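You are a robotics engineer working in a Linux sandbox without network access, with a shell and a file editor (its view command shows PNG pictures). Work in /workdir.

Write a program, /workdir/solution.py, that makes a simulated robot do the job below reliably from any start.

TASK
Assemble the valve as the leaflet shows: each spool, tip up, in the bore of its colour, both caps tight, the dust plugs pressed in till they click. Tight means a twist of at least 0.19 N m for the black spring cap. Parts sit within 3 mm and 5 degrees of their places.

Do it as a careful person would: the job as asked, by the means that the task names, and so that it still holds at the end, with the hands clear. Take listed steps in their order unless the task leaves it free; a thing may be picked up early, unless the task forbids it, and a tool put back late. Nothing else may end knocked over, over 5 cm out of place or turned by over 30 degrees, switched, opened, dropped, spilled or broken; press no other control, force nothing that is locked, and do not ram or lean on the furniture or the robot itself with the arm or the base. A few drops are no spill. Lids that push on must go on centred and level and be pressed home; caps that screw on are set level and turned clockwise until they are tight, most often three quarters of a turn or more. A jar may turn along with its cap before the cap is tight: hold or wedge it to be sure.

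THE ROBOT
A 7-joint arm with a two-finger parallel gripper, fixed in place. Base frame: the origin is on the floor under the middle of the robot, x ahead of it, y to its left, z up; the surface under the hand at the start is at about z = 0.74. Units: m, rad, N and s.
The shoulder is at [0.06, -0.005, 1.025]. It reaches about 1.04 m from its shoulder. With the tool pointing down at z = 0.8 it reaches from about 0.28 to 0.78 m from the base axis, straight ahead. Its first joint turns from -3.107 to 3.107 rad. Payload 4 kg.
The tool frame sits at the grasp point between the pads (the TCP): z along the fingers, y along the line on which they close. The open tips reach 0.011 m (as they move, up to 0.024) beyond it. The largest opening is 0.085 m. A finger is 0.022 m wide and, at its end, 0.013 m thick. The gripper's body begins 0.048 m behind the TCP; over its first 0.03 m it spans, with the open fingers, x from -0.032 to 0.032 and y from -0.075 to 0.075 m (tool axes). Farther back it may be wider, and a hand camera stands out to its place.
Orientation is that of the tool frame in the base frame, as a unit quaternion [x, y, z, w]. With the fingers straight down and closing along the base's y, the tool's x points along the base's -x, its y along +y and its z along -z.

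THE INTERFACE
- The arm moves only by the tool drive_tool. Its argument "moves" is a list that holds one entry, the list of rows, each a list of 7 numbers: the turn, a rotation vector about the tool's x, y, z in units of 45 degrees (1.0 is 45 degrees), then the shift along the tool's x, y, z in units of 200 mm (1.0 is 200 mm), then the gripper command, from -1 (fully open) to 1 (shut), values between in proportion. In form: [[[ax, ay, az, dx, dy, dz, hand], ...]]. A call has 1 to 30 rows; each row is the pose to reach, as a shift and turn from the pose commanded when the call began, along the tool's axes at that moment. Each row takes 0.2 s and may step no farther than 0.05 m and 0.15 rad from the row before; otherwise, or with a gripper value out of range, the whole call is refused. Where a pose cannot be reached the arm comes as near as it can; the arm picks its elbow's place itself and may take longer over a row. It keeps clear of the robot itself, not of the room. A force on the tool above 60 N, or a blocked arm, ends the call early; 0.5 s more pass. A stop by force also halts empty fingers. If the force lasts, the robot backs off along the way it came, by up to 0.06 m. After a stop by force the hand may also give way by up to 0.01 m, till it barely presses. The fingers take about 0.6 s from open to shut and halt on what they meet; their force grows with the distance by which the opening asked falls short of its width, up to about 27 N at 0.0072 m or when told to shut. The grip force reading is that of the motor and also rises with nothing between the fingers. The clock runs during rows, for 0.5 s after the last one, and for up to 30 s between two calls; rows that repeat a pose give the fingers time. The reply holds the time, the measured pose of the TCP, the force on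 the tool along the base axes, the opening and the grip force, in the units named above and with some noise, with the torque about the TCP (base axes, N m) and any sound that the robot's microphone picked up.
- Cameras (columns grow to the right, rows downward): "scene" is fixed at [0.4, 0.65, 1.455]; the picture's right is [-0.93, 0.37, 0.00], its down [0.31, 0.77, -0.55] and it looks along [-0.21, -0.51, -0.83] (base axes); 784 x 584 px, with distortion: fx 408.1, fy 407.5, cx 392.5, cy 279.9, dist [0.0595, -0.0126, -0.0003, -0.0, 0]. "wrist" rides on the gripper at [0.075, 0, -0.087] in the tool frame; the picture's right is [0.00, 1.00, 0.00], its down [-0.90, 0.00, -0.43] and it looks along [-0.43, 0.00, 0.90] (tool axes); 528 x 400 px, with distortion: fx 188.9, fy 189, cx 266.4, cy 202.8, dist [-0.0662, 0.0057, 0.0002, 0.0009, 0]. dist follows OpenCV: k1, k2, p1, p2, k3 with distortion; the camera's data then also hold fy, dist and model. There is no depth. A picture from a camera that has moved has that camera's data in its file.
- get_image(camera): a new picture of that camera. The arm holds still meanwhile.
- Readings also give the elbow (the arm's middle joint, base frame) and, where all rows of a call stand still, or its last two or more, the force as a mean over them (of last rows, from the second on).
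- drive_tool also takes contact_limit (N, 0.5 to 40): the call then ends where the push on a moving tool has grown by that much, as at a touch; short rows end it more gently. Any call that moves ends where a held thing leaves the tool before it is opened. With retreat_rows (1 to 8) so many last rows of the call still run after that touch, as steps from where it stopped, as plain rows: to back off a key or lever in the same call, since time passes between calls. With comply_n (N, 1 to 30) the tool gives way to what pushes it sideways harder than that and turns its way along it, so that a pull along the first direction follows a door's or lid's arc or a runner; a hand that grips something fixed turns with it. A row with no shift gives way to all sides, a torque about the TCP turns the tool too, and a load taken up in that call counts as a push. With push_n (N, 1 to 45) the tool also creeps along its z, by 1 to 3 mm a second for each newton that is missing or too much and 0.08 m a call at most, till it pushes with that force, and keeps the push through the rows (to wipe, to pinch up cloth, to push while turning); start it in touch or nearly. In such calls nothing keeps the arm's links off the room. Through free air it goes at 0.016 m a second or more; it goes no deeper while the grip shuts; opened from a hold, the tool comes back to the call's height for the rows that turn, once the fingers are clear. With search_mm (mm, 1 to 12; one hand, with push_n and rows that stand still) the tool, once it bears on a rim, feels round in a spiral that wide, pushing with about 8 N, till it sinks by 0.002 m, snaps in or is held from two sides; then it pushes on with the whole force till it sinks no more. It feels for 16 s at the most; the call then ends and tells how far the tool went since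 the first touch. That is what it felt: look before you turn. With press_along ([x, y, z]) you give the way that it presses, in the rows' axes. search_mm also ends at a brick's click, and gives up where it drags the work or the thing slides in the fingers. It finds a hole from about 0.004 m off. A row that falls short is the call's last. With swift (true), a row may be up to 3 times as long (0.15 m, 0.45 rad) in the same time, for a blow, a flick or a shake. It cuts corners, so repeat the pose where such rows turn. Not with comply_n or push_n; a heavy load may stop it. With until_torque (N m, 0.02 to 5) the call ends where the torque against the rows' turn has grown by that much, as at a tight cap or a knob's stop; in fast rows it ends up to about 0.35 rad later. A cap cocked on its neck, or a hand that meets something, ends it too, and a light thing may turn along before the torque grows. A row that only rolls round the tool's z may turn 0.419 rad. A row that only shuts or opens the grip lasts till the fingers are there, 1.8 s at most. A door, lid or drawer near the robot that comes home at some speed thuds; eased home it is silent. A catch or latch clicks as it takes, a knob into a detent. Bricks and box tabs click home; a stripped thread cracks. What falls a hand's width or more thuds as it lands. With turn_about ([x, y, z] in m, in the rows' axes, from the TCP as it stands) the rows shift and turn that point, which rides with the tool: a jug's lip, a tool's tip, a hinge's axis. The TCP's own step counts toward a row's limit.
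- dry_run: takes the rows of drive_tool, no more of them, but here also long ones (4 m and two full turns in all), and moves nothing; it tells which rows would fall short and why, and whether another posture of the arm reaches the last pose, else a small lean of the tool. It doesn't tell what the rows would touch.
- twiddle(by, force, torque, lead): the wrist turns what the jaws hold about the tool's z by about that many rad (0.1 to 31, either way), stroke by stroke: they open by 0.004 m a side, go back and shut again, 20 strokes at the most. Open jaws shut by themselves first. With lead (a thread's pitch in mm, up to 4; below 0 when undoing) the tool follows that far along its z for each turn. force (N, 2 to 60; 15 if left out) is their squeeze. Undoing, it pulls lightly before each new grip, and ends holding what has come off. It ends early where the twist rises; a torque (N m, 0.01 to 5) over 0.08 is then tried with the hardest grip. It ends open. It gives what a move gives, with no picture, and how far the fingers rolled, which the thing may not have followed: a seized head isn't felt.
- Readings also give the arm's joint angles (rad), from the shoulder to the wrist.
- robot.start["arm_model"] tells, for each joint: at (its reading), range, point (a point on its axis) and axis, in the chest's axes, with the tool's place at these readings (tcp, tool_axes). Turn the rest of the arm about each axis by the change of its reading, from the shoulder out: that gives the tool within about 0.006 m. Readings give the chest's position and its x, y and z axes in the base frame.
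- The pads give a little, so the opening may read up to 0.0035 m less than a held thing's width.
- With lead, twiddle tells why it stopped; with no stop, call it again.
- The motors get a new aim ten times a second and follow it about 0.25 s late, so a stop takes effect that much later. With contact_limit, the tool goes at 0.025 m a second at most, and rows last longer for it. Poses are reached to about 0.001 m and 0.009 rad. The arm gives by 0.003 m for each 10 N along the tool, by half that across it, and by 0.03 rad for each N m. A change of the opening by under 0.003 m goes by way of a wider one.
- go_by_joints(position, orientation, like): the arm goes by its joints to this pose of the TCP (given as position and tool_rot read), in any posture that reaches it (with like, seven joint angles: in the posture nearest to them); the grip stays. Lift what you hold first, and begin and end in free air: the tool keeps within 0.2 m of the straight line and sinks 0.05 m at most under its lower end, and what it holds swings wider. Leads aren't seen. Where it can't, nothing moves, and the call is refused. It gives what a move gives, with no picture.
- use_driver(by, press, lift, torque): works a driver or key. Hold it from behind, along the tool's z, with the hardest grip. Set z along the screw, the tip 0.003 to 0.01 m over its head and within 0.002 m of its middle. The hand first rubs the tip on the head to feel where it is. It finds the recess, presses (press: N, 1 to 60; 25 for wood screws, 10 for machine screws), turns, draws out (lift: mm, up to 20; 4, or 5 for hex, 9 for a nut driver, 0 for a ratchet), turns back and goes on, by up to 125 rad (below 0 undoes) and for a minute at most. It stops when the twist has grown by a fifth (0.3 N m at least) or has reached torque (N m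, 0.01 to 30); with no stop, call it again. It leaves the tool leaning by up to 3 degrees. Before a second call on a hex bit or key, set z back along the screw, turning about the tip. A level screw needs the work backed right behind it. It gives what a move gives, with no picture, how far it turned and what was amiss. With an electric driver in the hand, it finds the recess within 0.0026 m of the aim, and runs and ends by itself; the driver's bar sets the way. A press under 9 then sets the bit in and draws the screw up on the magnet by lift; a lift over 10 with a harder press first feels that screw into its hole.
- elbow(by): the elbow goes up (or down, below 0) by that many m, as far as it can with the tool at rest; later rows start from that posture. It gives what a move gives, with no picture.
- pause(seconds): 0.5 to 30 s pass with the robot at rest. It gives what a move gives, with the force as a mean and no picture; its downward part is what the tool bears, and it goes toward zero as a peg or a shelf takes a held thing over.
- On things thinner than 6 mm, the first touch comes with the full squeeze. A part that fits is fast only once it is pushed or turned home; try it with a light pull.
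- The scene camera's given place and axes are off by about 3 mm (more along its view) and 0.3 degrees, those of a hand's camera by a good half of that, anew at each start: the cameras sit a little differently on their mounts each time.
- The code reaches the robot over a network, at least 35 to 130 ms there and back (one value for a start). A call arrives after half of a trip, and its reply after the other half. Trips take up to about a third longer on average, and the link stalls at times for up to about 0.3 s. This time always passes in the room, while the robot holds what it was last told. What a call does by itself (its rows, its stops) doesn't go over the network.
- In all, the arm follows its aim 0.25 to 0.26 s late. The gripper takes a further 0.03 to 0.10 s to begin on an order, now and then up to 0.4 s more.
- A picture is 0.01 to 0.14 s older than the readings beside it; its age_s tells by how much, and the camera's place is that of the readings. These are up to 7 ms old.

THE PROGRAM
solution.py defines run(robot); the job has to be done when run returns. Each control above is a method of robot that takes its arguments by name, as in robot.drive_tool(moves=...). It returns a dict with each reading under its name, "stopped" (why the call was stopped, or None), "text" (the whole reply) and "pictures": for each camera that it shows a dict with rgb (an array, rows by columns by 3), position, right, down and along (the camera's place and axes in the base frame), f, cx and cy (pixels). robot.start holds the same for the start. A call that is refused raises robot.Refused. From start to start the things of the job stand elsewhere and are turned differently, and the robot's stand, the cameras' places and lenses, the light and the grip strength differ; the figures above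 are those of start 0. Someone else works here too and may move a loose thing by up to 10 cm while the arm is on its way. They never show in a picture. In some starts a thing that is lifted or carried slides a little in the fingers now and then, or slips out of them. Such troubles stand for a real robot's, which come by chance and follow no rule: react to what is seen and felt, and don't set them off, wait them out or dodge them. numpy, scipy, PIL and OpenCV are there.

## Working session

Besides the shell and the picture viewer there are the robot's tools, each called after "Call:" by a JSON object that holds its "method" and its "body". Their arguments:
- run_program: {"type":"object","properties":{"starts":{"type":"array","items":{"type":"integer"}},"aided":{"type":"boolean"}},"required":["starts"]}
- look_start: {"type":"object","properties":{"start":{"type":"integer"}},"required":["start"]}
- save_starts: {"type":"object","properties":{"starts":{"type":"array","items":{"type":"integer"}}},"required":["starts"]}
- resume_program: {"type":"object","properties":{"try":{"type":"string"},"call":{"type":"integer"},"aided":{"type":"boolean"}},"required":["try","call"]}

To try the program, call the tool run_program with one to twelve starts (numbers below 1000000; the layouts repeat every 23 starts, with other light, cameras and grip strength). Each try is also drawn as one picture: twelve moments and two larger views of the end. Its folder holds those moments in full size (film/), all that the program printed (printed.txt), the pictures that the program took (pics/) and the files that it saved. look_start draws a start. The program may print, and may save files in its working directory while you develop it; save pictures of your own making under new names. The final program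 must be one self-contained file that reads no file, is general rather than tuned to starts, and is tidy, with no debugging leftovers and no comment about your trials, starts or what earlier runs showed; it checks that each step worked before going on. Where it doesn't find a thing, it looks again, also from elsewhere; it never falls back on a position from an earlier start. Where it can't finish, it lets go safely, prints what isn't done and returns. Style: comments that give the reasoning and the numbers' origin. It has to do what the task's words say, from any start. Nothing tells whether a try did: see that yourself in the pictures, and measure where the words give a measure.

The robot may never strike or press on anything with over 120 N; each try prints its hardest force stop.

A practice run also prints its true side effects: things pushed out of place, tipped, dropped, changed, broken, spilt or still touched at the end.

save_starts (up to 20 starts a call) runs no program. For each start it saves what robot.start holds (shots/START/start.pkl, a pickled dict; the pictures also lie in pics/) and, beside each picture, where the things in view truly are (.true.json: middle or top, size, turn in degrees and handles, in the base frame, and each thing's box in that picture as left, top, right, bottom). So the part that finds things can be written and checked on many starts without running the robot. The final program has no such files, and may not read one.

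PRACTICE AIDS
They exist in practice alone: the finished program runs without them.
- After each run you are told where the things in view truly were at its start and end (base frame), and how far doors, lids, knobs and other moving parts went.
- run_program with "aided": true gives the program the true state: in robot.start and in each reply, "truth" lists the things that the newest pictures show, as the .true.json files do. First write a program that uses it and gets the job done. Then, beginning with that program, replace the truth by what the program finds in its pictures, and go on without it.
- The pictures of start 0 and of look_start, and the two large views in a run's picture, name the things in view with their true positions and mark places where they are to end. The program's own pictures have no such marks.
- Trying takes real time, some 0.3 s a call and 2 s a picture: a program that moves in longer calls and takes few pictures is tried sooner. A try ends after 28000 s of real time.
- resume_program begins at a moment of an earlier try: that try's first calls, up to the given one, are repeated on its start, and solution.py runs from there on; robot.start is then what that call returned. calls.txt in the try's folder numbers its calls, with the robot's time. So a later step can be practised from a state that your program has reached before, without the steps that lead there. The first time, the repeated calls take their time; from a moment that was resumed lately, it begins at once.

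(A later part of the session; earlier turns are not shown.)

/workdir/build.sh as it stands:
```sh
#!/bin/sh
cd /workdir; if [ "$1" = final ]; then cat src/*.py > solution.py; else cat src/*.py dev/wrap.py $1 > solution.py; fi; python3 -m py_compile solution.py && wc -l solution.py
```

Call:
{"method": "run_program", "body": {"starts": [22,13,14,10,11], "aided": true}}

```text
start 22: the program ran to its end; ended at 859 s after 369 calls; force stops 0; side effects: none; picture: runs/020_start22/film.png
truly, at the start (base frame, m): blue-tipped spool middle [0.607, 0.49, 0.803], turned -55.0 degrees; orange wiper ring middle [0.715, 0.283, 0.744], turned -19.0 degrees; green spring middle [0.428, 0.067, 0.755], turned -42.0 degrees; yellow-tipped spool middle [0.567, 0.547, 0.803], turned -55.0 degrees; green spring middle [0.442, -0.055, 0.755], turned -56.0 degrees; black spring cap middle [0.494, -0.191, 0.767], turned -5.0 degrees; black spring cap middle [0.457, 0.155, 0.767], turned -139.0 degrees; red dust plug middle [0.548, 0.114, 0.752], turned 113.0 degrees; red dust plug middle [0.599, 0.041, 0.752], turned 76.0 degrees; red dust plug middle [0.712, 0.105, 0.752], turned -34.0 degrees; dust plug rack middle [0.505, 0.0, 0.749], turned -90.0 degrees
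truly, at the end (base frame, m): black spring cap middle [0.649, 0.18, 0.853], turned 37.0 degrees; black spring cap middle [0.649, 0.26, 0.853], turned 40.0 degrees; red dust plug middle [0.591, 0.22, 0.829], turned 71.0 degrees; red dust plug middle [0.591, 0.172, 0.829], turned 90.0 degrees; red dust plug middle [0.591, 0.268, 0.829], turned -7.0 degrees; dust plug rack middle [0.505, 0.0, 0.749], turned -90.0 degrees; leaflet middle [0.899, 0.101, 0.873], turned -75.0 degrees; graded spool pallet middle [0.587, 0.519, 0.757], turned -55.0 degrees
spring cap: it bound after 0.5 turns
The valve is assembled.

start 13: the program ran to its end; ended at 846 s after 358 calls; force stops 0; side effects: none; picture: runs/020_start13/film.png
truly, at the start (base frame, m): blue-tipped spool middle [0.237, 0.554, 0.803], turned -43.0 degrees; orange wiper ring middle [0.292, 0.397, 0.744], turned 175.0 degrees; green spring middle [0.505, 0.238, 0.755], turned -9.0 degrees; yellow-tipped spool middle [0.185, 0.601, 0.803], turned -43.0 degrees; orange wiper ring middle [0.379, 0.715, 0.744], turned 81.0 degrees; green spring middle [0.135, 0.442, 0.755], turned -153.0 degrees; black spring cap middle [0.623, 0.315, 0.767], turned 90.0 degrees; black spring cap middle [0.316, 0.32, 0.767], turned 128.0 degrees; red dust plug middle [0.608, 0.21, 0.752], turned 95.0 degrees; red dust plug middle [0.587, 0.154, 0.752], turned 23.0 degrees; red dust plug middle [0.445, 0.094, 0.752], turned -83.0 degrees
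truly, at the end (base frame, m): black spring cap middle [0.473, 0.374, 0.853], turned 112.0 degrees; black spring cap middle [0.416, 0.431, 0.853], turned -51.0 degrees; red dust plug middle [0.37, 0.395, 0.829], turned 127.0 degrees; red dust plug middle [0.404, 0.361, 0.829], turned 53.0 degrees; red dust plug middle [0.438, 0.327, 0.829], turned -56.0 degrees; dust plug rack middle [0.498, 0.145, 0.749], turned -45.0 degrees; leaflet middle [0.717, 0.584, 0.873], turned -45.0 degrees; graded spool pallet middle [0.211, 0.578, 0.757], turned -43.0 degrees
spring cap: it bound after 0.5 turns
The valve is assembled.

start 14: the program ran to its end; ended at 908 s after 403 calls; force stops 0; side effects: none; picture: runs/020_start14/film.png
truly, at the start (base frame, m): blue-tipped spool middle [0.195, 0.542, 0.803], turned -9.0 degrees; orange wiper ring middle [0.262, 0.782, 0.744], turned 128.0 degrees; green spring middle [0.3, 0.638, 0.755], turned 162.0 degrees; yellow-tipped spool middle [0.126, 0.553, 0.803], turned -9.0 degrees; orange wiper ring middle [0.32, 0.347, 0.744], turned -144.0 degrees; green spring middle [0.536, 0.357, 0.755], turned 52.0 degrees; black spring cap middle [0.543, 0.209, 0.767], turned 121.0 degrees; black spring cap middle [0.397, 0.148, 0.767], turned -116.0 degrees; red dust plug middle [0.289, 0.267, 0.752], turned -116.0 degrees; red dust plug middle [0.491, 0.431, 0.752], turned 1.0 degrees; red dust plug middle [0.253, 0.31, 0.752], turned 26.0 degrees; dust plug rack middle [0.463, 0.18, 0.749], turned -45.0 degrees
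truly, at the end (base frame, m): black spring cap middle [0.381, 0.466, 0.853], turned -23.0 degrees; black spring cap middle [0.438, 0.409, 0.852], turned -88.0 degrees; red dust plug middle [0.402, 0.363, 0.829], turned -118.0 degrees; red dust plug middle [0.334, 0.431, 0.829], turned 14.0 degrees; red dust plug middle [0.368, 0.397, 0.829], turned 20.0 degrees; leaflet middle [0.566, 0.565, 0.873], turned -45.0 degrees; dust plug rack middle [0.463, 0.18, 0.749], turned -45.0 degrees; graded spool pallet middle [0.16, 0.547, 0.757], turned -9.0 degrees
wiper ring: it slipped out of the fingers
spring cap: it bound after 0.5 turns
The valve is assembled.

start 10: the program ran to its end; ended at 805 s after 364 calls; force stops 0; side effects: none; picture: runs/020_start10/film.png
truly, at the start (base frame, m): blue-tipped spool middle [0.441, 0.422, 0.803], turned -56.0 degrees; orange wiper ring middle [0.359, 0.367, 0.744], turned 173.0 degrees; green spring middle [0.492, 0.097, 0.755], turned 70.0 degrees; yellow-tipped spool middle [0.402, 0.48, 0.803], turned -56.0 degrees; orange wiper ring middle [0.298, 0.344, 0.744], turned 166.0 degrees; black spring cap middle [0.451, 0.182, 0.767], turned -158.0 degrees; black spring cap middle [0.668, 0.017, 0.767], turned 32.0 degrees; red dust plug middle [0.665, -0.156, 0.752], turned -146.0 degrees; red dust plug middle [0.487, 0.006, 0.752], turned -86.0 degrees; red dust plug middle [0.685, 0.217, 0.752], turned 141.0 degrees; dust plug rack middle [0.569, 0.004, 0.749], turned -45.0 degrees
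truly, at the end (base frame, m): black spring cap middle [0.487, 0.289, 0.852], turned -33.0 degrees; black spring cap middle [0.544, 0.233, 0.853], turned 59.0 degrees; red dust plug middle [0.508, 0.186, 0.829], turned -105.0 degrees; red dust plug middle [0.474, 0.22, 0.829], turned -74.0 degrees; red dust plug middle [0.44, 0.254, 0.829], turned 156.0 degrees; dust plug rack middle [0.569, 0.004, 0.749], turned -45.0 degrees; graded spool pallet middle [0.421, 0.451, 0.757], turned -56.0 degrees; leaflet middle [0.644, 0.493, 0.873], turned -38.0 degrees
spring cap: it bound after 0.5 turns
The valve is assembled.

start 11: the program ran to its end; ended at 808 s after 345 calls; force stops 0; side effects: none; picture: runs/020_start11/film.png
truly, at the start (base frame, m): blue-tipped spool middle [0.664, -0.002, 0.803], turned -98.0 degrees; orange wiper ring middle [0.537, -0.144, 0.744], turned 153.0 degrees; green spring middle [0.479, -0.073, 0.755], turned -48.0 degrees; yellow-tipped spool middle [0.673, 0.067, 0.803], turned -98.0 degrees; orange wiper ring middle [0.433, -0.217, 0.744], turned 50.0 degrees; green spring middle [0.523, -0.276, 0.755], turned -167.0 degrees; black spring cap middle [0.766, -0.086, 0.767], turned 53.0 degrees; black spring cap middle [0.803, -0.207, 0.767], turned 78.0 degrees; red dust plug middle [0.727, -0.459, 0.752], turned -172.0 degrees; red dust plug middle [0.637, -0.334, 0.752], turned -167.0 degrees; red dust plug middle [0.484, -0.444, 0.75], turned -26.0 degrees; graded spool pallet middle [0.669, 0.032, 0.757], turned -98.0 degrees
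truly, at the end (base frame, m): black spring cap middle [0.649, -0.14, 0.853], turned -174.0 degrees; black spring cap middle [0.649, -0.22, 0.853], turned 76.0 degrees; red dust plug middle [0.591, -0.18, 0.829], turned -156.0 degrees; red dust plug middle [0.591, -0.132, 0.829], turned -150.0 degrees; red dust plug middle [0.591, -0.228, 0.829], turned 122.0 degrees; dust plug rack middle [0.534, -0.397, 0.749], turned -76.0 degrees; graded spool pallet middle [0.669, 0.032, 0.757], turned -98.0 degrees; leaflet middle [0.965, -0.233, 0.873], turned -88.0 degrees
spring cap: it bound after 0.5 turns
The valve is assembled.
```

```bash
cd /workdir && ./build.sh final && wc solution.py && sed -n 1,420p solution.py
```

```text
1587 solution.py
 1587 10239 82882 solution.py
"""Assemble the twin spool valve: spools, wiper rings, springs, spring caps, dust plugs.

The hand camera does nearly all the measuring.  It is first calibrated on the valve's painted
rings; every part is then found by fitting its outline, gripped, measured again in the fingers,
fed into its place by feel, and looked at once more before the next step begins.
Units are m, rad, N and s; places are in the base frame unless a name says otherwise.
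"""
from collections import namedtuple
from contextlib import suppress
from functools import lru_cache
from itertools import product

import cv2
import numpy as np
from scipy.ndimage import map_coordinates
from scipy.spatial.transform import Rotation

UP = np.array([0.0, 0.0, 1.0])
TABLE_Z = 0.74                      # from the robot's description

# The valve, measured with the hand camera and by touch.  Its frame has the origin on the table
# midway between the bores, u from the blue bore to the yellow one, and v away from the ports.
VALVE_TOP = TABLE_Z + 0.085
BOSS_TOP = TABLE_Z + 0.095          # the threaded necks round the bores
BORES = {"blue": (-0.040, 0.0), "yellow": (0.040, 0.0)}
PORTS = [(-0.048, -0.0582), (0.0, -0.0582), (0.048, -0.0582)]
PORT_RADIUS = 0.0066
PAINT_RADII = (0.0224, 0.0275)      # the coloured ring painted round each bore
PAINT_TOP = VALVE_TOP + 0.00045

# The arm, from its description and its arm_model.
SHOULDER = np.array([0.06, -0.005, 1.025])
UPPER_ARM, FOREARM, WRIST_BEHIND_TCP = 0.421, 0.314, 0.3095
WRIST_REACH = 0.731                 # the elbow stays bent by 12 degrees
WRIST_NEAREST = 0.25                # the elbow folds no farther
# With the elbow up, the last joint is in the middle of its +-175 degrees when the hand camera
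# looks back at the robot.  Headings keep 40 degrees away from either end.
SWING_MIDDLE, SWING_LIMIT = -np.pi, np.radians(135)
FULL_OPENING = 0.085
CLEAR_HEIGHT = 0.897                # 1 cm over a cap that rests on its thread, the tallest thing here
CLEAR_TCP = CLEAR_HEIGHT + 0.025    # the tips reach that far beyond the TCP

Box = namedtuple("Box", "centre axes half round", defaults=[False])     # round: a cylinder along z


def unit(vector):
    return vector / np.linalg.norm(vector, axis=-1, keepdims=True)


def turn(rotation_vector):
    return Rotation.from_rotvec(rotation_vector).as_matrix()


def turn_between(axes_from, axes_to):
    """The rotation vector, in the first axes, that leads to the second."""
    return Rotation.from_matrix(axes_from.T @ axes_to).as_rotvec()


def wrap(angle):
    return (angle + np.pi) % (2 * np.pi) - np.pi


def at_height(point, z):
    return np.array([point[0], point[1], z])


def apart(a, b):
    """Distance between two places as seen from above."""
    return float(np.hypot(a[0] - b[0], a[1] - b[1]))


def tool_axes(heading, lean=0.0):
    """Fingers down, the camera looking toward `heading`, the tips leaning that way by `lean`.

    The line on which the fingers close stays level, so the pads lie flat on an upright part.
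    """
    return turn(heading * UP) @ turn([0, -lean, 0]) @ np.diag([-1.0, 1.0, -1.0])


def heading_and_lean(axes):
    heading = np.arctan2(-axes[0, 1], axes[1, 1])
    return heading, np.arctan2(axes[:2, 2] @ [np.cos(heading), np.sin(heading)], -axes[2, 2])


def bearing(point):
    """Direction of a place as seen from the shoulder."""
    return np.arctan2(point[1] - SHOULDER[1], point[0] - SHOULDER[0])


def swing(point, heading):
    """How far a heading turns the last joint from its middle when the tool is at `point`."""
    return wrap(heading - bearing(point) - SWING_MIDDLE)


def wrist_at(point, axes):
    """Where the arm's wrist is, from the shoulder, with the tool in a pose."""
    return point - WRIST_BEHIND_TCP * axes[:, 2] - SHOULDER


def within_reach(point, axes):
    """`point`, drawn level toward the shoulder as far as the arm's length demands."""
    wrist = wrist_at(point, axes)
    excess = np.hypot(*wrist[:2]) - np.sqrt(WRIST_REACH ** 2 - wrist[2] ** 2)
    return point - max(excess, 0.0) * unit(at_height(wrist, 0.0))


def tip_reach(opening):
    """How far the tips reach beyond the TCP: they swing on 57 mm links, from 11 to 24 mm."""
    return np.sqrt(0.0568 ** 2 - (opening / 2 - 0.0054) ** 2) - 0.0326


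def span_box(low, high, origin=np.zeros(3), axes=np.eye(3)):
    """The box between two corners that are given in the frame (origin, axes)."""
    low, high = np.array(low, float), np.array(high, float)
    return Box(origin + axes @ (low + high) / 2, axes, np.abs(high - low) / 2)


def hand_boxes(opening, origin=np.zeros(3), axes=np.eye(3)):
    """The hand's bulk, pads first: from its description and from scene pictures of the hand."""
    gap, tip = opening / 2, tip_reach(opening)
    spans = []
    for (x, inner, outer, back, front) in (
            (0.011, gap, gap + 0.013, tip - 0.040, tip),                 # pads
            (0.014, gap, gap + 0.031, tip - 0.060, tip - 0.040),         # knuckles
            (0.020, gap, gap + 0.012, -0.060, tip - 0.042),              # inner links
            (0.016, 0.030, 0.064 + 0.3 * gap, -0.096, -0.033)):          # outer links
        spans += [((-x, side * inner, back), (x, side * outer, front)) for side in (1, -1)]
    spans += [((-0.020, -0.042, -0.100), (0.020, 0.042, -0.048)),        # body, bevelled
              ((-0.032, -0.042, -0.100), (0.032, 0.042, -0.057)),
              ((-0.038, -0.038, -0.140), (0.038, 0.038, -0.100)),        # flange
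              ((-0.044, -0.044, -0.340), (0.044, 0.044, -0.140)),        # wrist
              ((-0.056, -0.018, -0.123), (-0.030, 0.018, -0.085)),       # cable box
              ((0.036, -0.015, -0.128), (0.101, 0.015, -0.084)),         # hand camera
              ((0.030, -0.046, -0.170), (0.082, 0.046, -0.137))]         # sensor head
    return [span_box(low, high, origin, axes) for low, high in spans]


def box_distance(box, points):
    """Signed distance of points from a box."""
    local = (points - box.centre) @ box.axes
    excess = np.abs(local) - box.half
    if box.round:
        excess[..., 1] = np.hypot(local[..., 0], local[..., 1]) - box.half[0]
        excess = excess[..., 1:]
    return np.linalg.norm(np.maximum(excess, 0), axis=-1) + np.minimum(excess.max(axis=-1), 0)


def crosses(boxes, origin, rays, length=np.inf, margin=0.0):
    """Which rays meet any of the boxes within `length` times their own extent."""
    hit = np.zeros(len(rays), bool)
    for box in boxes:
        start, way = (origin - box.centre) @ box.axes, box.axes.T @ rays.T + 1e-12
        one, other = ((side * (box.half + margin) - start)[:, None] / way for side in (-1, 1))
        enter, leave = np.minimum(one, other).max(axis=0), np.maximum(one, other).min(axis=0)
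        hit |= (enter < leave) & (leave > 0) & (enter < length)
    return hit


# ---------------------------------------------------------------------------- pictures

# Hue (degrees), its tolerance, and the least saturation, once the table counts as white.
# Blue needs more saturation than the valve's blue-grey paint has (0.3).
HUES = {"red": (-6, 16, 0.28), "orange": (22, 12, 0.28), "yellow": (50, 15, 0.28),
        "green": (143, 38, 0.17), "blue": (226, 22, 0.42)}


def ramp(value, middle, width):
    return np.clip(0.5 + (value - middle) / width, 0, 1)


def sample(image, pixels, outside=0.0):
    """The image's values at pixels (column, row) of any array shape."""
    places = [pixels[..., 1], pixels[..., 0]]
    return map_coordinates(image, places, order=1, cval=outside, output=np.float32)


class View:
    """One picture with its camera, and the hand as it stood in it."""

    def __init__(self, picture, mount=np.zeros(6)):
        self.given = (np.array(picture["position"], float),
                      np.array([picture[name] for name in ("right", "down", "along")], float).T)
        self.lens = np.array([[picture["f"], 0, picture["cx"]],
                              [0, picture.get("fy", picture["f"]), picture["cy"]], [0, 0, 1]])
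        self.lens[:2, 2] -= 0.5     # the camera's data count from a pixel's corner, arrays from its middle
        self.dist = np.array(picture.get("dist", np.zeros(5)), float)
        self.remount(mount)
        self.tcp, self.tool, self.hand = None, None, []
        self.reading = None         # the tool's pose as the arm read it
        # The table fills most of the brighter half, so dividing by it removes cast and exposure.
        rgb = np.asarray(picture["rgb"], np.float32)
        level = rgb.sum(axis=2)
        self.rgb = rgb / np.median(rgb[level >= np.percentile(level, 55)], axis=0)
        self.hsv = cv2.cvtColor(cv2.GaussianBlur(self.rgb, (0, 0), 0.5), cv2.COLOR_RGB2HSV)
        self.tints = {}

    def hold(self, tcp, tool, opening):
        """Note the tool's pose in this picture, and the hand's boxes but for the camera's own."""
        self.tcp, self.tool = tcp, tool
        self.hand = [box for box in hand_boxes(opening, tcp, tool) if box_distance(box, self.origin) > 0.01]

    def remount(self, mount):
        """Correct the camera's given place and axes by a shift and a turn in its own frame."""
        origin, axes = self.given
        self.origin, self.axes = origin + axes @ mount[:3], axes @ turn(mount[3:])

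    def project(self, points):
        x, y, depth = np.moveaxis((points - self.origin) @ self.axes, -1, 0)
        x, y = x / np.maximum(depth, 1e-4), y / np.maximum(depth, 1e-4)
        k1, k2, p1, p2, k3 = self.dist
        r2 = x * x + y * y
        # The lens model folds back far outside the picture; it is held at the corners' value.
        held = np.minimum(r2, 4.0)
        gain = 1 + held * (k1 + held * (k2 + held * k3))
        flat = np.stack([x * gain + 2 * p1 * x * y + p2 * (held + 2 * x * x),
                         y * gain + 2 * p2 * x * y + p1 * (held + 2 * y * y)], axis=-1)
        flat = np.where(r2[..., None] < 9.0, flat, 9.0)
        return flat * np.diag(self.lens)[:2] + self.lens[:2, 2]

    def frames(self, points, border=3):
        """Which points fall into the picture, `border` px from its edges."""
        pixels = self.project(points)
        return np.all((pixels > border) & (pixels < np.array(self.rgb.shape[1::-1]) - 1 - border), axis=-1)

    def shows(self, points, blockers=(), colour=None):
        """Which points are in sight.  Black can't be told in front of a blocker's shade either."""
        clear = self.frames(points)
        rays, length = points[clear] - self.origin, np.inf if colour == "black" else 1.0
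        clear[clear] = ~(crosses(self.hand, self.origin, rays, 1.0, 0.001)
                         | crosses(blockers, self.origin, rays, length, 0.001))
        return clear

    def tint(self, colour):
        """How surely each pixel has the colour, from 0 to 1, in light and in shade alike."""
        if colour not in self.tints:
            hue, saturation, value = cv2.split(self.hsv)
            saturation = saturation * value / (value + 0.02)        # grain colours the darkest spots
            if colour == "black":
                # Black plastic has 0.25 of the table's brightness.  In a sheen it has up to 0.6,
                # like a shadow, but is then faintly blue, though less so than the valve.
                sheen = ramp(-value, -0.64, 0.1) * ramp(-np.abs(saturation - 0.16), -0.09, 0.04) \
                    * (np.abs(hue - 240) < 50)
                sure = np.maximum(ramp(-value, -0.4, 0.2) * ramp(-saturation, -0.45, 0.1), sheen)
            else:
                middle, tolerance, least = HUES[colour]
                off = np.abs((hue - middle + 180) % 360 - 180)
                sure = ramp(-off, -tolerance, 5) * ramp(saturation, least, 0.14)
            self.tints[colour] = sure.astype(np.float32)
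        return self.tints[colour]

    def edges(self, pixels, normals, colour, window):
        """Distance along each normal to the edge of something of that colour, or nan.

        The colour only chooses among the edges.  Their place is the peak of the plain
        gradient, which blur and shade don't move.  With no colour the strongest one is taken.
        """
        steps = np.arange(-window - 3, window + 3.1, 0.5)
        line = pixels[:, None] + steps[:, None] * normals[:, None]
        profile = np.stack([sample(self.rgb[..., c], line) for c in range(3)], axis=-1)
        slope = np.linalg.norm(profile[:, 6:-4] - profile[:, 4:-6], axis=-1)
        before, here, after = slope[:, :-2], slope[:, 1:-1], slope[:, 2:]
        score = np.where((here >= before) & (here > after) & (here > 0.025), np.sqrt(here), 0)
        if colour:
            tint = sample(self.tint(colour), line)
            within = np.maximum(tint[:, 2:-10], tint[:, 4:-8])          # 2 and 1 px inside
            beyond = (tint[:, 9:-3] + tint[:, 12:]) / 2                 # 1.5 and 3 px outside
            score = score * np.where(within - beyond > 0.3, within - beyond, 0)
        rows, best = np.arange(len(pixels)), score.argmax(axis=1)
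        a, b, c = before[rows, best], here[rows, best], after[rows, best]
        offsets = steps[6:-6][best] + 0.25 * (a - c) / np.minimum(a - 2 * b + c, -1e-6)
        return np.where(score[rows, best] > 0, offsets, np.nan)


# ---------------------------------------------------------------------------- outlines

CIRCLE = np.array([[np.cos(a), np.sin(a), 0] for a in np.linspace(0, 2 * np.pi, 48, endpoint=False)])
EDGE_NOISE = 0.6                    # px; three times an edge's scatter, as neighbours err alike


def turned(*profile):
    """Points on the circles of a profile, given as (height, radius) in mm."""
    return np.concatenate([CIRCLE * radius + UP * height for height, radius in profile]) / 1000


class Kind:
    """A sort of thing: its colour, its size in mm, and convex pieces that make up its outline."""

    def __init__(self, name, colour, size, pieces=None, hole=()):
        self.name, self.colour, self.hole = name, colour, hole
        self.half = np.array(size) / 2000
        self.radius, self.height = self.half[0], 2 * self.half[2]
        self.round = pieces is not None
        corners = np.array(np.meshgrid(np.linspace(-1, 1, 9), [-1, 1], [0, 2])).reshape(3, -1).T
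        self.pieces = pieces or [corners * self.half]
        self.coloured = np.concatenate(self.pieces)[:, 2].mean()        # the height of its colour's middle
        self.hull = np.concatenate([*self.pieces, self.pieces[0] * [1, 1, 0]])


# Profiles are measured from close pictures, from the foot up.  A spool counts as its coloured tip.
SPOOLS = {colour: Kind(f"{colour} spool", colour, (22, 22, 100), [turned((91.2, 11), (99.5, 11))])
          for colour in BORES}
SPOOL_LANDS = Kind("spool body", None, (22, 22, 100),
                   [turned((low, 11), (high, 11)) for low, high in ((0, 12), (30, 46), (54, 91))])
RING = Kind("wiper ring", "orange", (31, 31, 9),
            [turned((0.3, 14.8), (1, 15.6), (8, 15.6), (8.7, 14.8))],
            hole=(turned((1, 11.2)), turned((8, 11.2))))
SPRING = Kind("spring", "green", (29, 29, 30),
              [turned((0.8, 13.3), (1.8, 14.3), (28.2, 14.3), (29.2, 13.3))])
CAP = Kind("spring cap", "black", (44, 44, 55), [turned((0, 21.7), (52.5, 21.7), (55, 19.2))])
PLUG = Kind("dust plug", "red", (21, 21, 25),
            [turned((0.7, 6), (8.5, 6)), turned((8.5, 10.5), (10.7, 10.5)), turned((10.7, 8), (24.7, 8))])
PALLET = Kind("pallet", "black", (150, 70, 35))
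RACK = Kind("rack", "black", (150, 50, 18))


class Part:
    """A thing at a place: the middle of its foot, and axes whose z runs from foot to top."""

    def __init__(self, kind, foot, axes=np.eye(3)):
        self.kind, self.foot, self.axes = kind, np.array(foot, float), axes
        self.axis = axes[:, 2]
        self.middle = self.at(kind.height / 2)
        self.match = 0.0            # share of the outline in sight that lay on edges of its colour
        self.seen = 0.0             # how much outline was in sight, in whole outlines

    def at(self, height):
        return self.foot + height * self.axis

    def upright(self):
        return self.axis[2] > 0.9

    def lying(self):
        return abs(self.axis[2]) <= 0.9

    def aslant(self):
        """Whether it doesn't stand plumb on its foot, within 3 degrees."""
        return self.axis[2] < np.cos(0.05)

    def bottom(self):
        """The height of its lowest point."""
        return self.foot[2] + np.min(self.kind.hull @ self.axes[2])

    def box(self):
        return Box(self.middle, self.axes, self.kind.half, self.kind.round)

    def raised(self, lift):
        return Part(self.kind, self.foot + lift * UP, self.axes)

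    def resting_on(self, z):
        return self.raised(z - self.bottom())

    def flipped(self):
        other = Part(self.kind, self.at(self.kind.height), self.axes * [1, -1, -1])
        other.match, other.seen = self.match, self.seen
        return other

    def carried(self, origin, axes):
        """The part, known in the frame (origin, axes), in the frame in which these are given."""
        return Part(self.kind, origin + axes @ self.foot, axes @ self.axes)

    def relative_to(self, origin, axes):
        return self.carried(-axes.T @ origin, axes.T)


def contour(view, points):
    """The outline of the points' hull: places on it, their pixels, and outward normals."""
    pixels = view.project(points)
    corners = cv2.convexHull(pixels.astype(np.float32), returnPoints=False)[:, 0]
    loop = np.append(corners, corners[0])
    along = np.append(0, np.cumsum(np.linalg.norm(np.diff(pixels[loop], axis=0), axis=1)))
    marks = np.linspace(0, along[-1], int(np.clip(along[-1] / 1.5, 16, 120)), endpoint=False)
    places = np.stack([np.interp(marks, along, column) for column in points[loop].T], axis=1)
    pixels = view.project(places)
    tangents = np.roll(pixels, -1, axis=0) - np.roll(pixels, 1, axis=0) + 1e-9
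    normals = unit(tangents[:, ::-1] * [1, -1])
    outward = np.sign(np.sum(normals * (pixels - pixels.mean(axis=0))))
    return places, pixels, normals * outward


def depth_in(outline, pixels):
    """How many px each pixel lies inside a contour."""
    _, border, normals = outline
    return np.min(np.sum(border * normals, axis=1) - pixels @ normals.T, axis=1)


def silhouette(view, part):
    """Places on a part's outline in a view and their normals, which point away from the part."""
    pieces, openings = ([contour(view, part.foot + points @ part.axes.T) for points in shapes]
                        for shapes in (part.kind.pieces, part.kind.hole))
    places, normals, covers = [], [], list(pieces)
    if part.kind.colour in BORES and part.axis @ (view.origin - part.at(part.kind.coloured)) < 0:
        covers.append(contour(view, part.foot + SPOOL_LANDS.hull @ part.axes.T))       # seen from its foot
    for piece in pieces:
        free = np.all([depth_in(other, piece[1]) < 0.1 for other in covers], axis=0)
        places.append(piece[0][free])
        normals.append(piece[2][free])
    # One looks through a hole where its upper and its lower opening overlap.
    for opening, other in zip(openings, openings[::-1]):
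        free = depth_in(other, opening[1]) > 0
        places.append(opening[0][free])
        normals.append(-opening[2][free])
    return np.concatenate(places), np.concatenate(normals)


def adjust(misfit, values, spread):
    """One robust least-squares step on values whose prior is 0 +- spread.

    `misfit` gives px; edges that are far off (other things' edges) lose their weight.
    """
    start = misfit(values)
    slopes = np.stack([(misfit(values + 1e-5 * step) - start) / 1e-5
                       for step in np.eye(len(values))], axis=1)
    change = np.zeros(len(values))
    for tolerance in (4, 2, 1, 0.7, 0.5, 0.5, 0.5):
        weights = 1 / (1 + ((start + slopes @ change) / tolerance) ** 2) / EDGE_NOISE ** 2
        weighted = slopes.T * weights
        change = -np.linalg.solve(weighted @ slopes + np.diag(spread ** -2.0),
                                  weighted @ start + values / spread ** 2)
    return values + change
```

```bash
cd /workdir && sed -n 420,830p solution.py
```

```text
def fit_part(views, guess, spread, blockers=(), frame=np.eye(3), pivot=None, windows=(5, 3, 2)):
    """Lay a part's outline on the edges in the views.

    `spread` tells how far the guess may be off: three shifts along the axes of `frame` and three
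    turns about them through `pivot`.  The outline may also swell by a fraction of a pixel.
    """
    pivot = guess.middle if pivot is None else pivot
    spread = np.append(np.maximum(spread, 1e-6), 0.3)
    values = np.zeros(7)

    def posed(values):
        spin = turn(frame @ values[3:6])
        return guess.carried(pivot - spin @ pivot + frame @ values[:3], spin)

    def misfit(values):
        part = posed(values)
        return values[6] + np.concatenate([
            np.sum((view.project(part.foot + local @ part.axes.T) - edges) * normals, axis=1)
            for view, local, normals, edges in found])

    views = [view for view in views if view.frames(guess.at(0.9 * guess.kind.height), -20)]
    for window in windows:
        part, found, seen, count = posed(values), [], 0.0, 0
        for view in views:
            places, normals = silhouette(view, part)
            clear = view.shows(places, blockers, part.kind.colour)
            seen, count = seen + clear.mean(), count + clear.sum()
            pixels = view.project(places)
            edges = pixels + view.edges(pixels, normals, part.kind.colour, window)[:, None] * normals
            good = clear & np.isfinite(edges[:, 0])
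            found.append((view, (places[good] - part.foot) @ part.axes, normals[good], edges[good]))
        if sum(len(entry[1]) for entry in found) < 6:
            part.seen = seen
            return part
        values = adjust(misfit, values, spread)
    part = posed(values)
    part.match, part.seen = np.sum(np.abs(misfit(values)) < 0.8) / count, seen
    return part


def fit_lying_spool(views, guess, spread, blockers, frame, **options):
    """The tip tells where a lying spool is; the faint edges of its bright body, which way it points."""
    reach = guess.kind.coloured
    tip = fit_part(views, guess, spread, blockers, frame, guess.at(reach), **options)
    if tip.match < 0.3:
        return tip
    body = max((fit_part(views, Part(SPOOL_LANDS, tip.at(reach) - reach * axes[:, 2], axes),
                         [0.0003, 0.0003, 0, 0, spread[4], 0.05], blockers, frame, tip.at(reach), windows=(3, 2))
                for axes in (turn(yaw * UP) @ tip.axes for yaw in (0, -0.07, 0.07, -0.14, 0.14))),
               key=lambda fit: fit.match)
    spool = Part(guess.kind, body.foot, body.axes)
    spool.match, spool.seen = (tip.match + body.match) / 2, tip.seen
    return spool


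def right_way_round(views, cap, blockers):
    """A cap's outline is alike from both ends, but its mouth is pitch black and its top dark grey."""
    votes = 0.0
    for view, (end, sense) in product(views, ((cap.foot, -1), (cap.at(CAP.height), 1))):
        spots = end + 0.010 * CIRCLE @ cap.axes.T
        clear = view.shows(spots, blockers)
        if sense * cap.axis @ unit(view.origin - end) > 0.3 and clear.mean() >= 0.5:
            # Against the table, the mouth has up to 0.08 of its brightness and the top 0.10 or more.
            level = np.median(sample(view.hsv[..., 2], view.project(spots[clear])))
            votes += sense * (2 * ramp(level, 0.085, 0.04) - 1)
    return cap if votes > -0.3 else cap.flipped()


# ---------------------------------------------------------------------------- the valve

class Valve:
    """Where the valve stands.  `side` is 1 if the ports lie right of the line blue to yellow."""

    def __init__(self, middle, yaw, side=1):
        self.middle, self.yaw, self.side = at_height(middle, 0.0), yaw, side
        self.axes = turn(yaw * UP) * [1, side, 1]

    def place(self, u, v, z):
        return self.middle + np.stack(np.broadcast_arrays(u, v, z), axis=-1) @ self.axes.T

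    def local(self, points):
        return (points - self.middle) @ self.axes

    def boxes(self):
        """The body and its two feet with their bolts."""
        return [span_box(low, high, self.middle, self.axes) for low, high in (
            ((-0.075, -0.079, TABLE_Z), (0.075, 0.031, VALVE_TOP)),
            ((-0.099, -0.062, TABLE_Z), (0.099, 0.015, TABLE_Z + 0.014)))]


def peaks(score, least, spacing):
    """Indices of the local maxima over `least`, the best first."""
    top = (score == cv2.dilate(score, np.ones((spacing, spacing)))) & (score > least)
    return [tuple(index) for index in np.argwhere(top)[np.argsort(-score[top])]]


def spot_valve(view):
    """(score, valve) for the best pair of a blue and a yellow ring at the valve's height."""
    grid = np.stack(np.broadcast_arrays(*np.ogrid[-0.3:1.0:0.002, -0.9:0.9:0.002], VALVE_TOP), axis=-1)
    red, green, blue = cv2.split(view.rgb)
    yellowness = ((red + green) / 2 - blue) / (view.rgb.mean(axis=2) + 0.15)
    radius = np.hypot(*np.mgrid[-18:19, -18:19]) * 0.002
    paint = np.abs(radius - np.mean(PAINT_RADII)) < 0.0022
    beside = np.abs(np.abs(radius - 0.0255) - 0.0065) < 0.002
    score = cv2.filter2D(sample(yellowness, view.project(grid)), -1,
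                         paint / paint.sum() - beside / beside.sum())
    best = (0.0, None)
    for first in peaks(-score, 0.03, 9)[:15]:
        for second in peaks(score, 0.03, 9)[:15]:
            span, both = grid[second] - grid[first], min(-score[first], score[second])
            if abs(np.linalg.norm(span) - 0.080) < 0.006 and both > best[0]:
                best = (both, Valve(grid[first] + span / 2, np.arctan2(span[1], span[0])))
    return best


def fit_valve(views, guess, mount, spread, covers=(), windows=(5, 3, 2, 2)):
    """Fit the valve's place and the hand camera's mount together to the rings and ports.

    `spread` is the doubt in the mount's six values and in the valve's x, y and yaw; views from
    several places and headings tell the two apart.  `covers` are parts that may hide marks.
    Returns the valve, the mount and the share of the marks in sight that lay on edges.
    """
    marks = [((*BORES[colour], PAINT_TOP), radius, colour, outward)
             for colour in BORES for radius, outward in zip(PAINT_RADII, (-1, 1))]
    marks += [((*port, VALVE_TOP), PORT_RADIUS, None, 1) for port in PORTS]
    bulks = [guess.place(*bore, VALVE_TOP) + turned((0, 19), (10, 17)) for bore in BORES.values()]
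    bulks += [part.at(np.array([[[0]], [[part.kind.height]]])) + part.kind.radius * CIRCLE @ part.axes.T
              for part in covers]
    values = np.zeros(9)

    def posed(values):
        for view in views:
            view.remount(mount + values[:6])
        return Valve(guess.middle + [*values[6:8], 0], guess.yaw + values[8], guess.side)

    def misfit(values):
        valve = posed(values)
        return np.concatenate([np.sum((view.project(valve.place(*local.T)) - edges) * normals, axis=1)
                               for view, local, normals, edges in found])

    for window in windows:
        valve, found, count = posed(values), [], 0
        for view in views:
            hidden = [contour(view, bulk.reshape(-1, 3)) for bulk in bulks]
            for centre, radius, colour, outward in marks:
                places, pixels, normals = contour(view, valve.place(*centre) + radius * CIRCLE)
                clear = view.shows(places) & np.all([depth_in(h, pixels) < -1 for h in hidden], axis=0)
                offsets = view.edges(pixels, outward * normals, colour, window)
                good = clear & np.isfinite(offsets) & (colour is not None or window < 3)
                count += clear.sum()
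                found.append((view, valve.local(places[good]), normals[good],
                              (pixels + outward * offsets[:, None] * normals)[good]))
        values = adjust(misfit, values, np.maximum(spread, 1e-6))
    match = np.sum(np.abs(misfit(values)) < 0.8) / max(count, 1)
    return posed(values), mount + values[:6], match


# ---------------------------------------------------------------------------- the bench

CELL = 0.003                        # of the plan on which things are searched for
STOCK = {SPOOLS["blue"]: 1, SPOOLS["yellow"]: 1, PALLET: 1, RACK: 1, RING: 2, SPRING: 2, PLUG: 3, CAP: 2}
PALLET_HOLES = np.array([[-0.035, 0, 0.013], [0.035, 0, 0.013]])        # their floors, in its frame
LEAFLET = (0.420, 0.193, 0.265)     # its width, and how far back and up its top edge lies

# For each kind, the height of its foot when it meets what it goes into or over and when it is
# home, and the push that it takes: a spool rubs in its bore with up to 7 N, a plug snaps at 5 N.
Seat = namedtuple("Seat", "rim home push")
SEATS = {**{kind: Seat(BOSS_TOP, 0.761, 15) for kind in SPOOLS.values()},
         RING: Seat(0.861, BOSS_TOP, 5), SPRING: Seat(0.861, 0.844, 5),
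         CAP: Seat(0.874, 0.831, 5), PLUG: Seat(VALVE_TOP, 0.8165, 12)}


def stencil(reach, yaw=0.0):
    """Coordinates of a square patch of the plan, in a frame turned by `yaw`."""
    u, v = np.mgrid[-int(reach / CELL):int(reach / CELL) + 1, -int(reach / CELL):int(reach / CELL) + 1] * CELL
    return u * np.cos(yaw) + v * np.sin(yaw), v * np.cos(yaw) - u * np.sin(yaw)


def mean_over(plan, patch):
    return cv2.filter2D(plan, -1, patch / patch.sum(), borderType=cv2.BORDER_CONSTANT)


def mosaic(views, images, points, blockers, colour=None):
    """The mean of the images at each point over the views that show it, and where any does."""
    values = np.array([sample(image, view.project(points)) for view, image in zip(views, images)])
    clear, lit = np.zeros(values.shape, bool), values.any(axis=0)
    clear[:, lit] = [view.shows(points[lit], blockers, colour) for view in views]
    return np.sum(values * clear, axis=0) / clear.sum(axis=0).clip(1), clear.any(axis=0)


class Bench:
    """What stands where on the table, as far as the pictures have shown."""

    def __init__(self, valve):
        self.valve = valve
        self.grid = valve.place(*np.ogrid[-0.6:0.6:CELL, -0.3:0.4:CELL], 0.0)
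        self.leaflet = []           # its box, if it stands near enough to be seen
        self.inland = None          # how far the plan shows nothing but table round each place
        self.table = None           # the part of the plan that the table covers
        self.loose = []
        self.fitted = []
        self.gone = []              # parts that weren't there when looked at from close by

    def fixtures(self):
        return self.valve.boxes() + self.leaflet

    def obstacles(self, *but):
        necks = [Box(self.valve.place(*bore, VALVE_TOP), np.eye(3),
                     np.array([0.017, 0.017, BOSS_TOP - VALVE_TOP]), True) for bore in BORES.values()]
        return self.fixtures() + necks + [part.box() for part in self.loose + self.fitted
                                          if part not in but]

    def ground(self, points):
        """Height of the level surface under each point."""
        height = np.full(points.shape[:-1], TABLE_Z)
        for box in self.valve.boxes() + [part.box() for part in self.loose if not part.kind.round]:
            over = np.all(np.abs((points - box.centre) @ box.axes)[..., :2] < box.half[:2], axis=-1)
            height[over] = np.maximum(height[over], box.centre[2] + box.half[2])
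        return height

    def clear_height(self, start, end):
        """How high a thing must be to pass over everything between two places."""
        if crosses(self.leaflet, at_height(start, CLEAR_HEIGHT), at_height(end - start, 0.0)[None], 1.0, 0.05)[0]:
            return TABLE_Z + LEAFLET[2] + 0.03
        return max([CLEAR_HEIGHT] + [part.middle[2] + part.kind.half[2] + 0.01
                                     for part in self.loose if not part.lying()])

    def missing(self, kind):
        return STOCK[kind] - sum(part.kind is kind for part in self.loose + self.fitted)

    def free_spots(self):
        """Places with 4 cm of bare table round them, and how far each is from anything."""
        spots = self.grid[::7, ::7][self.inland[::7, ::7] > 0.04] + (TABLE_Z + 0.01) * UP
        clearances = np.min([box_distance(box, spots) for box in self.obstacles()], axis=0)
        return spots[clearances > 0.06], clearances[clearances > 0.06]

    def chart(self, views):
        """Find the bare table and the leaflet's foot: paper and floor are bluer than the table."""
        points, blockers = self.grid + TABLE_Z * UP, self.valve.boxes()
        blueness, known = mosaic(views, [(view.rgb[..., 2] - view.rgb[..., 0]) / (view.hsv[..., 2] + 0.05)
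                                         for view in views], points, blockers)
        blueness -= np.median(blueness[known])
        bare = known & (np.abs(blueness) < 0.05)
        self.inland = cv2.distanceTransform(bare.astype(np.uint8), cv2.DIST_L2, 5) * CELL
        table = cv2.fillConvexPoly(np.zeros(bare.shape, np.uint8),
                                   cv2.convexHull(cv2.findNonZero((self.inland > 0.02).astype(np.uint8))), 1)
        self.table = cv2.distanceTransform(1 - table, cv2.DIST_L2, 5) * CELL < 0.02
        paper, best = (ramp(blueness, 0.06, 0.06) * known).astype(np.float32), 0.15
        behind = self.valve.local(self.grid)[..., 1] > 0.04
        for yaw in np.radians(np.arange(-24, 25, 1.5)):
            u, v = stencil(0.215, yaw)
            strip = (np.abs(u) < LEAFLET[0] / 2) & (np.abs(v) < 0.010)
            score = behind * (mean_over(2 * paper - known, strip & (v > 0))
                              - mean_over(paper, strip & (v < 0)))
            if score.max() > best:
                best, foot = score.max(), points[np.unravel_index(score.argmax(), score.shape)]
                slope = turn([-np.arctan2(*LEAFLET[1:]), 0, 0])
                self.leaflet = [span_box((-0.22, -0.005, 0), (0.22, 0.12, np.hypot(*LEAFLET[1:])),
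                                         foot, self.valve.axes @ turn(yaw * UP) @ slope)]

    def candidates(self, views, kind):
        """Places where a patch of the kind's colour and size stands out, the best first."""
        spools = [part.foot for part in self.loose if part.kind.colour in BORES and part.upright()]
        if kind is PALLET and len(spools) == 2 and abs(apart(*spools) - 0.070) < 0.005:
            return [(np.mean(spools, axis=0), np.arctan2(*(spools[1] - spools[0])[1::-1]))]
        near = np.any([np.linalg.norm((self.grid - view.origin)[..., :2], axis=-1)
                       < 1.8 * (view.origin[2] - TABLE_Z) for view in views], axis=0) & self.table
        ground = self.ground(self.grid) if kind.round else np.full(near.shape, TABLE_Z)
        # Tall parts are sought by their tops, standing or lying: a cap's side mirrors the table.
        levels = [ground + kind.height / 2]
        if kind is CAP:
            levels = [ground + CAP.height, ground + kind.radius]
        elif kind.colour in BORES:      # on the table or in the pallet; on top of something; lying
            levels = [np.full(near.shape, TABLE_Z + 0.105), ground + kind.coloured, ground + kind.radius]
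        blockers = self.fixtures() + [part.box() for part in self.loose + self.fitted
                                      if kind.colour in (part.kind.colour, "black")]
        found = []
        for level in levels:
            points, plan = self.grid + level[..., None] * UP, np.zeros(near.shape, np.float32)
            plan[near] = mosaic(views, [view.tint(kind.colour) for view in views], points[near],
                                blockers, kind.colour)[0]
            for yaw in [0] if kind.round else np.radians(np.arange(0, 180, 6)):
                u, v = stencil(kind.radius + 0.025, yaw)
                out = np.hypot(u, v) - kind.radius if kind.round else \
                    np.maximum(np.abs(u) - kind.half[0], np.abs(v) - kind.half[1])
                score = mean_over(plan, out < -0.001) - mean_over(plan, (out > 0.005) & (out < 0.02))
                found += [(score[index], points[index], self.valve.yaw + self.valve.side * yaw)
                          for index in peaks(score, 0.12, 7)[:8]]
        return [entry[1:] for entry in sorted(found, key=lambda entry: -entry[0])[:8]]

    def refit(self, views, part, shift=0.005, lift=0.0, **options):
        """Fit a thing near its given place.  With `lift` it may also rest higher or, lying, aslant."""
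        stands = part.kind.round and abs(part.axis[2]) > 0.9
        frame = np.eye(3) if stands or not part.kind.round else \
            turn(np.arctan2(part.axis[1], part.axis[0]) * UP)
        tilt = 0.25 if lift and not stands else 0
        others = [other.box() for other in self.loose + self.fitted
                  if other.kind is not part.kind or apart(other.middle, part.middle) > part.kind.radius]
        if stands and part.foot[2] > TABLE_Z + 0.01:
            others = [box for box in others if box.round]
        fixtures = self.fixtures() if part.middle[2] < VALVE_TOP or part.kind.colour != "black" else []
        fit = fit_lying_spool if part.kind.colour in BORES and not stands else fit_part
        part = fit(views, part, [shift, shift, lift, 0, tilt, 0 if stands else 0.3],
                   fixtures + others, frame, **options)
        return right_way_round(views, part, fixtures + others) if part.kind is CAP else part

    def postures(self, kind, place):
        """Ways in which a round part may rest so that its colour shows at a place."""
        ground, spool = float(self.ground(place)), kind.colour in BORES
        high = place[2] > ground + 1.5 * kind.radius
        seats = [self.valve.place(*seat, SEATS[kind].home) for seat in (PORTS if kind is PLUG else BORES.values())]
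        holes = [hole for pallet in self.loose if spool and high and pallet.kind is PALLET
                 for hole in pallet.foot + PALLET_HOLES @ pallet.axes.T]
        yield from (Part(kind, at_height(place, hole[2])) for hole in holes if apart(hole, place) < 0.015)
        if not spool or place[2] > ground + 0.06:
            yield Part(kind, at_height(place, ground))
        # A spool's foot can cock in its hole by up to 20 degrees.
        yield from (Part(kind, hole, turn(np.cross(UP, unit(place - hole)))).resting_on(hole[2] + 0.001)
                    for hole in holes if 0.01 < apart(hole, place) < 0.045)
        yield from (Part(kind, seat) for seat in seats if apart(seat, place) < 0.025)
        # Next to a bore, a spool's colour is the painted ring's.
        if kind is RING or spool and (high or min(apart(seat, place) for seat in seats) < 0.04):
            return
        if kind is PLUG:
            yield Part(kind, at_height(place, ground)).flipped()
        # A lying plug rests on its flange and either its head or its stem.
        for tilt, azimuth in product((99, 61) if kind is PLUG else (90,),
                                     range(0, 360 if spool or kind is PLUG else 180, 30)):
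            axes = turn(np.radians(azimuth) * UP) @ turn([0, np.radians(tilt), 0])
            yield Part(kind, place - axes[:, 2] * kind.coloured, axes).resting_on(ground)

    def sticks_in_something(self, part):
        """Whether a part's axis runs into the leaflet or, lying, the valve or a holder, as none can."""
        spine = part.at(np.linspace(0, part.kind.height, 9)[:, None])
        solids = self.leaflet
        if part.lying():
            solids = self.fixtures() + [other.box() for other in self.loose if not other.kind.round]
        return any(box_distance(box, spine).min() < -0.004 for box in solids)

    def identify(self, views, kind, place, yaw=0.0):
        """The pose that best explains the patch at a place; a rarer one must fit clearly better."""
        wide = (8, 5, 3, 2)
        if not kind.round:
            return self.refit(views, Part(kind, at_height(place, TABLE_Z), turn(yaw * UP)), 0.01, windows=wide)
        best = Part(kind, place)
        for guess in self.postures(kind, place):
            fits = [self.refit(views, guess, 0.01, windows=wide if guess.upright() else wide[1:])]
            if len(views) > 1 and (guess.upright() or fits[0].match > 0.3):
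                # It may rest on something small, which only several views can tell.
                raised = self.refit(views, guess if guess.upright() else fits[0], 0.01, 0.01, windows=wide)
                raised.match -= 0.05
                fits += [raised] * int(raised.middle[2] > guess.middle[2] + 0.004)
            for part in fits:
                if part.seen > 0.4 and part.match > best.match + (0.08 if best.upright() else 0) \
                        and not self.sticks_in_something(part):
                    best = part
            if best.match > 0.93 and best.upright():
                break
        return best

    def examine(self, view, part):
        """A part that is about to be taken, as a close view shows it; None if it is gone."""
        now = self.refit([view], part, 0.004)
        # A fallen part has several postures that look much alike, so it is held to more.
        enough, better = (0.8, 0.1) if part.upright() else (0.92, 0.05)
        if now.match < enough:
            other = self.identify([view], part.kind, part.at(part.kind.coloured))
            now = other if other.match > now.match + better else now
        self.loose.remove(part)
        if now.match < 0.25 and now.seen > 0.3:
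            self.gone.append(part)
            return None
        self.loose.append(now if now.match > 0.5 and now.seen > 0.3 else part)
        return self.loose[-1]

    def search(self, views):
        """Look in the views for whatever has no known place."""
        for kind in STOCK:
            if self.missing(kind) <= 0:
                continue
            tried, found = [], []
            for place, yaw in self.candidates(views, kind):
                if all(apart(place, other) > 0.012 or abs(place[2] - other[2]) > 0.02 for other in tried):
                    part = self.identify(views, kind, place, yaw)
                    tried.append(place)
                    doubted = any(other.kind is kind and apart(other.middle, part.middle) < 0.01
                                  for other in self.gone)
                    if part.match > (0.7 if doubted else 0.5) and part.seen > 0.4:
                        found.append(part)
                        tried.append(part.at(kind.coloured))
                if sum(part.match > 0.75 and part.seen > 0.9 for part in found) >= self.missing(kind):
                    break
            for part in sorted(found, key=lambda part: -part.match * min(part.seen, 1)):
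                if self.missing(kind) > 0 and all(
                        other.kind is not kind or apart(other.middle, part.middle) > kind.radius
                        for other in self.loose + self.fitted):
                    self.loose.append(part)

    def update(self, views, but=None):
        """Follow what the views show: keep what stands where it stood, and seek the rest."""
        for part in [part for part in self.loose if part is not but]:
            now = self.refit(views, part, 0.003, windows=(4, 2))
            if now.seen > 0.5 and now.match < 0.35:
                self.loose.remove(part)
            elif now.seen > 0.3 and now.match > 0.5 and any(
                    apart(view.origin, part.middle) < 0.2 for view in views):
                self.loose[self.loose.index(part)] = now
        self.search(views)
```

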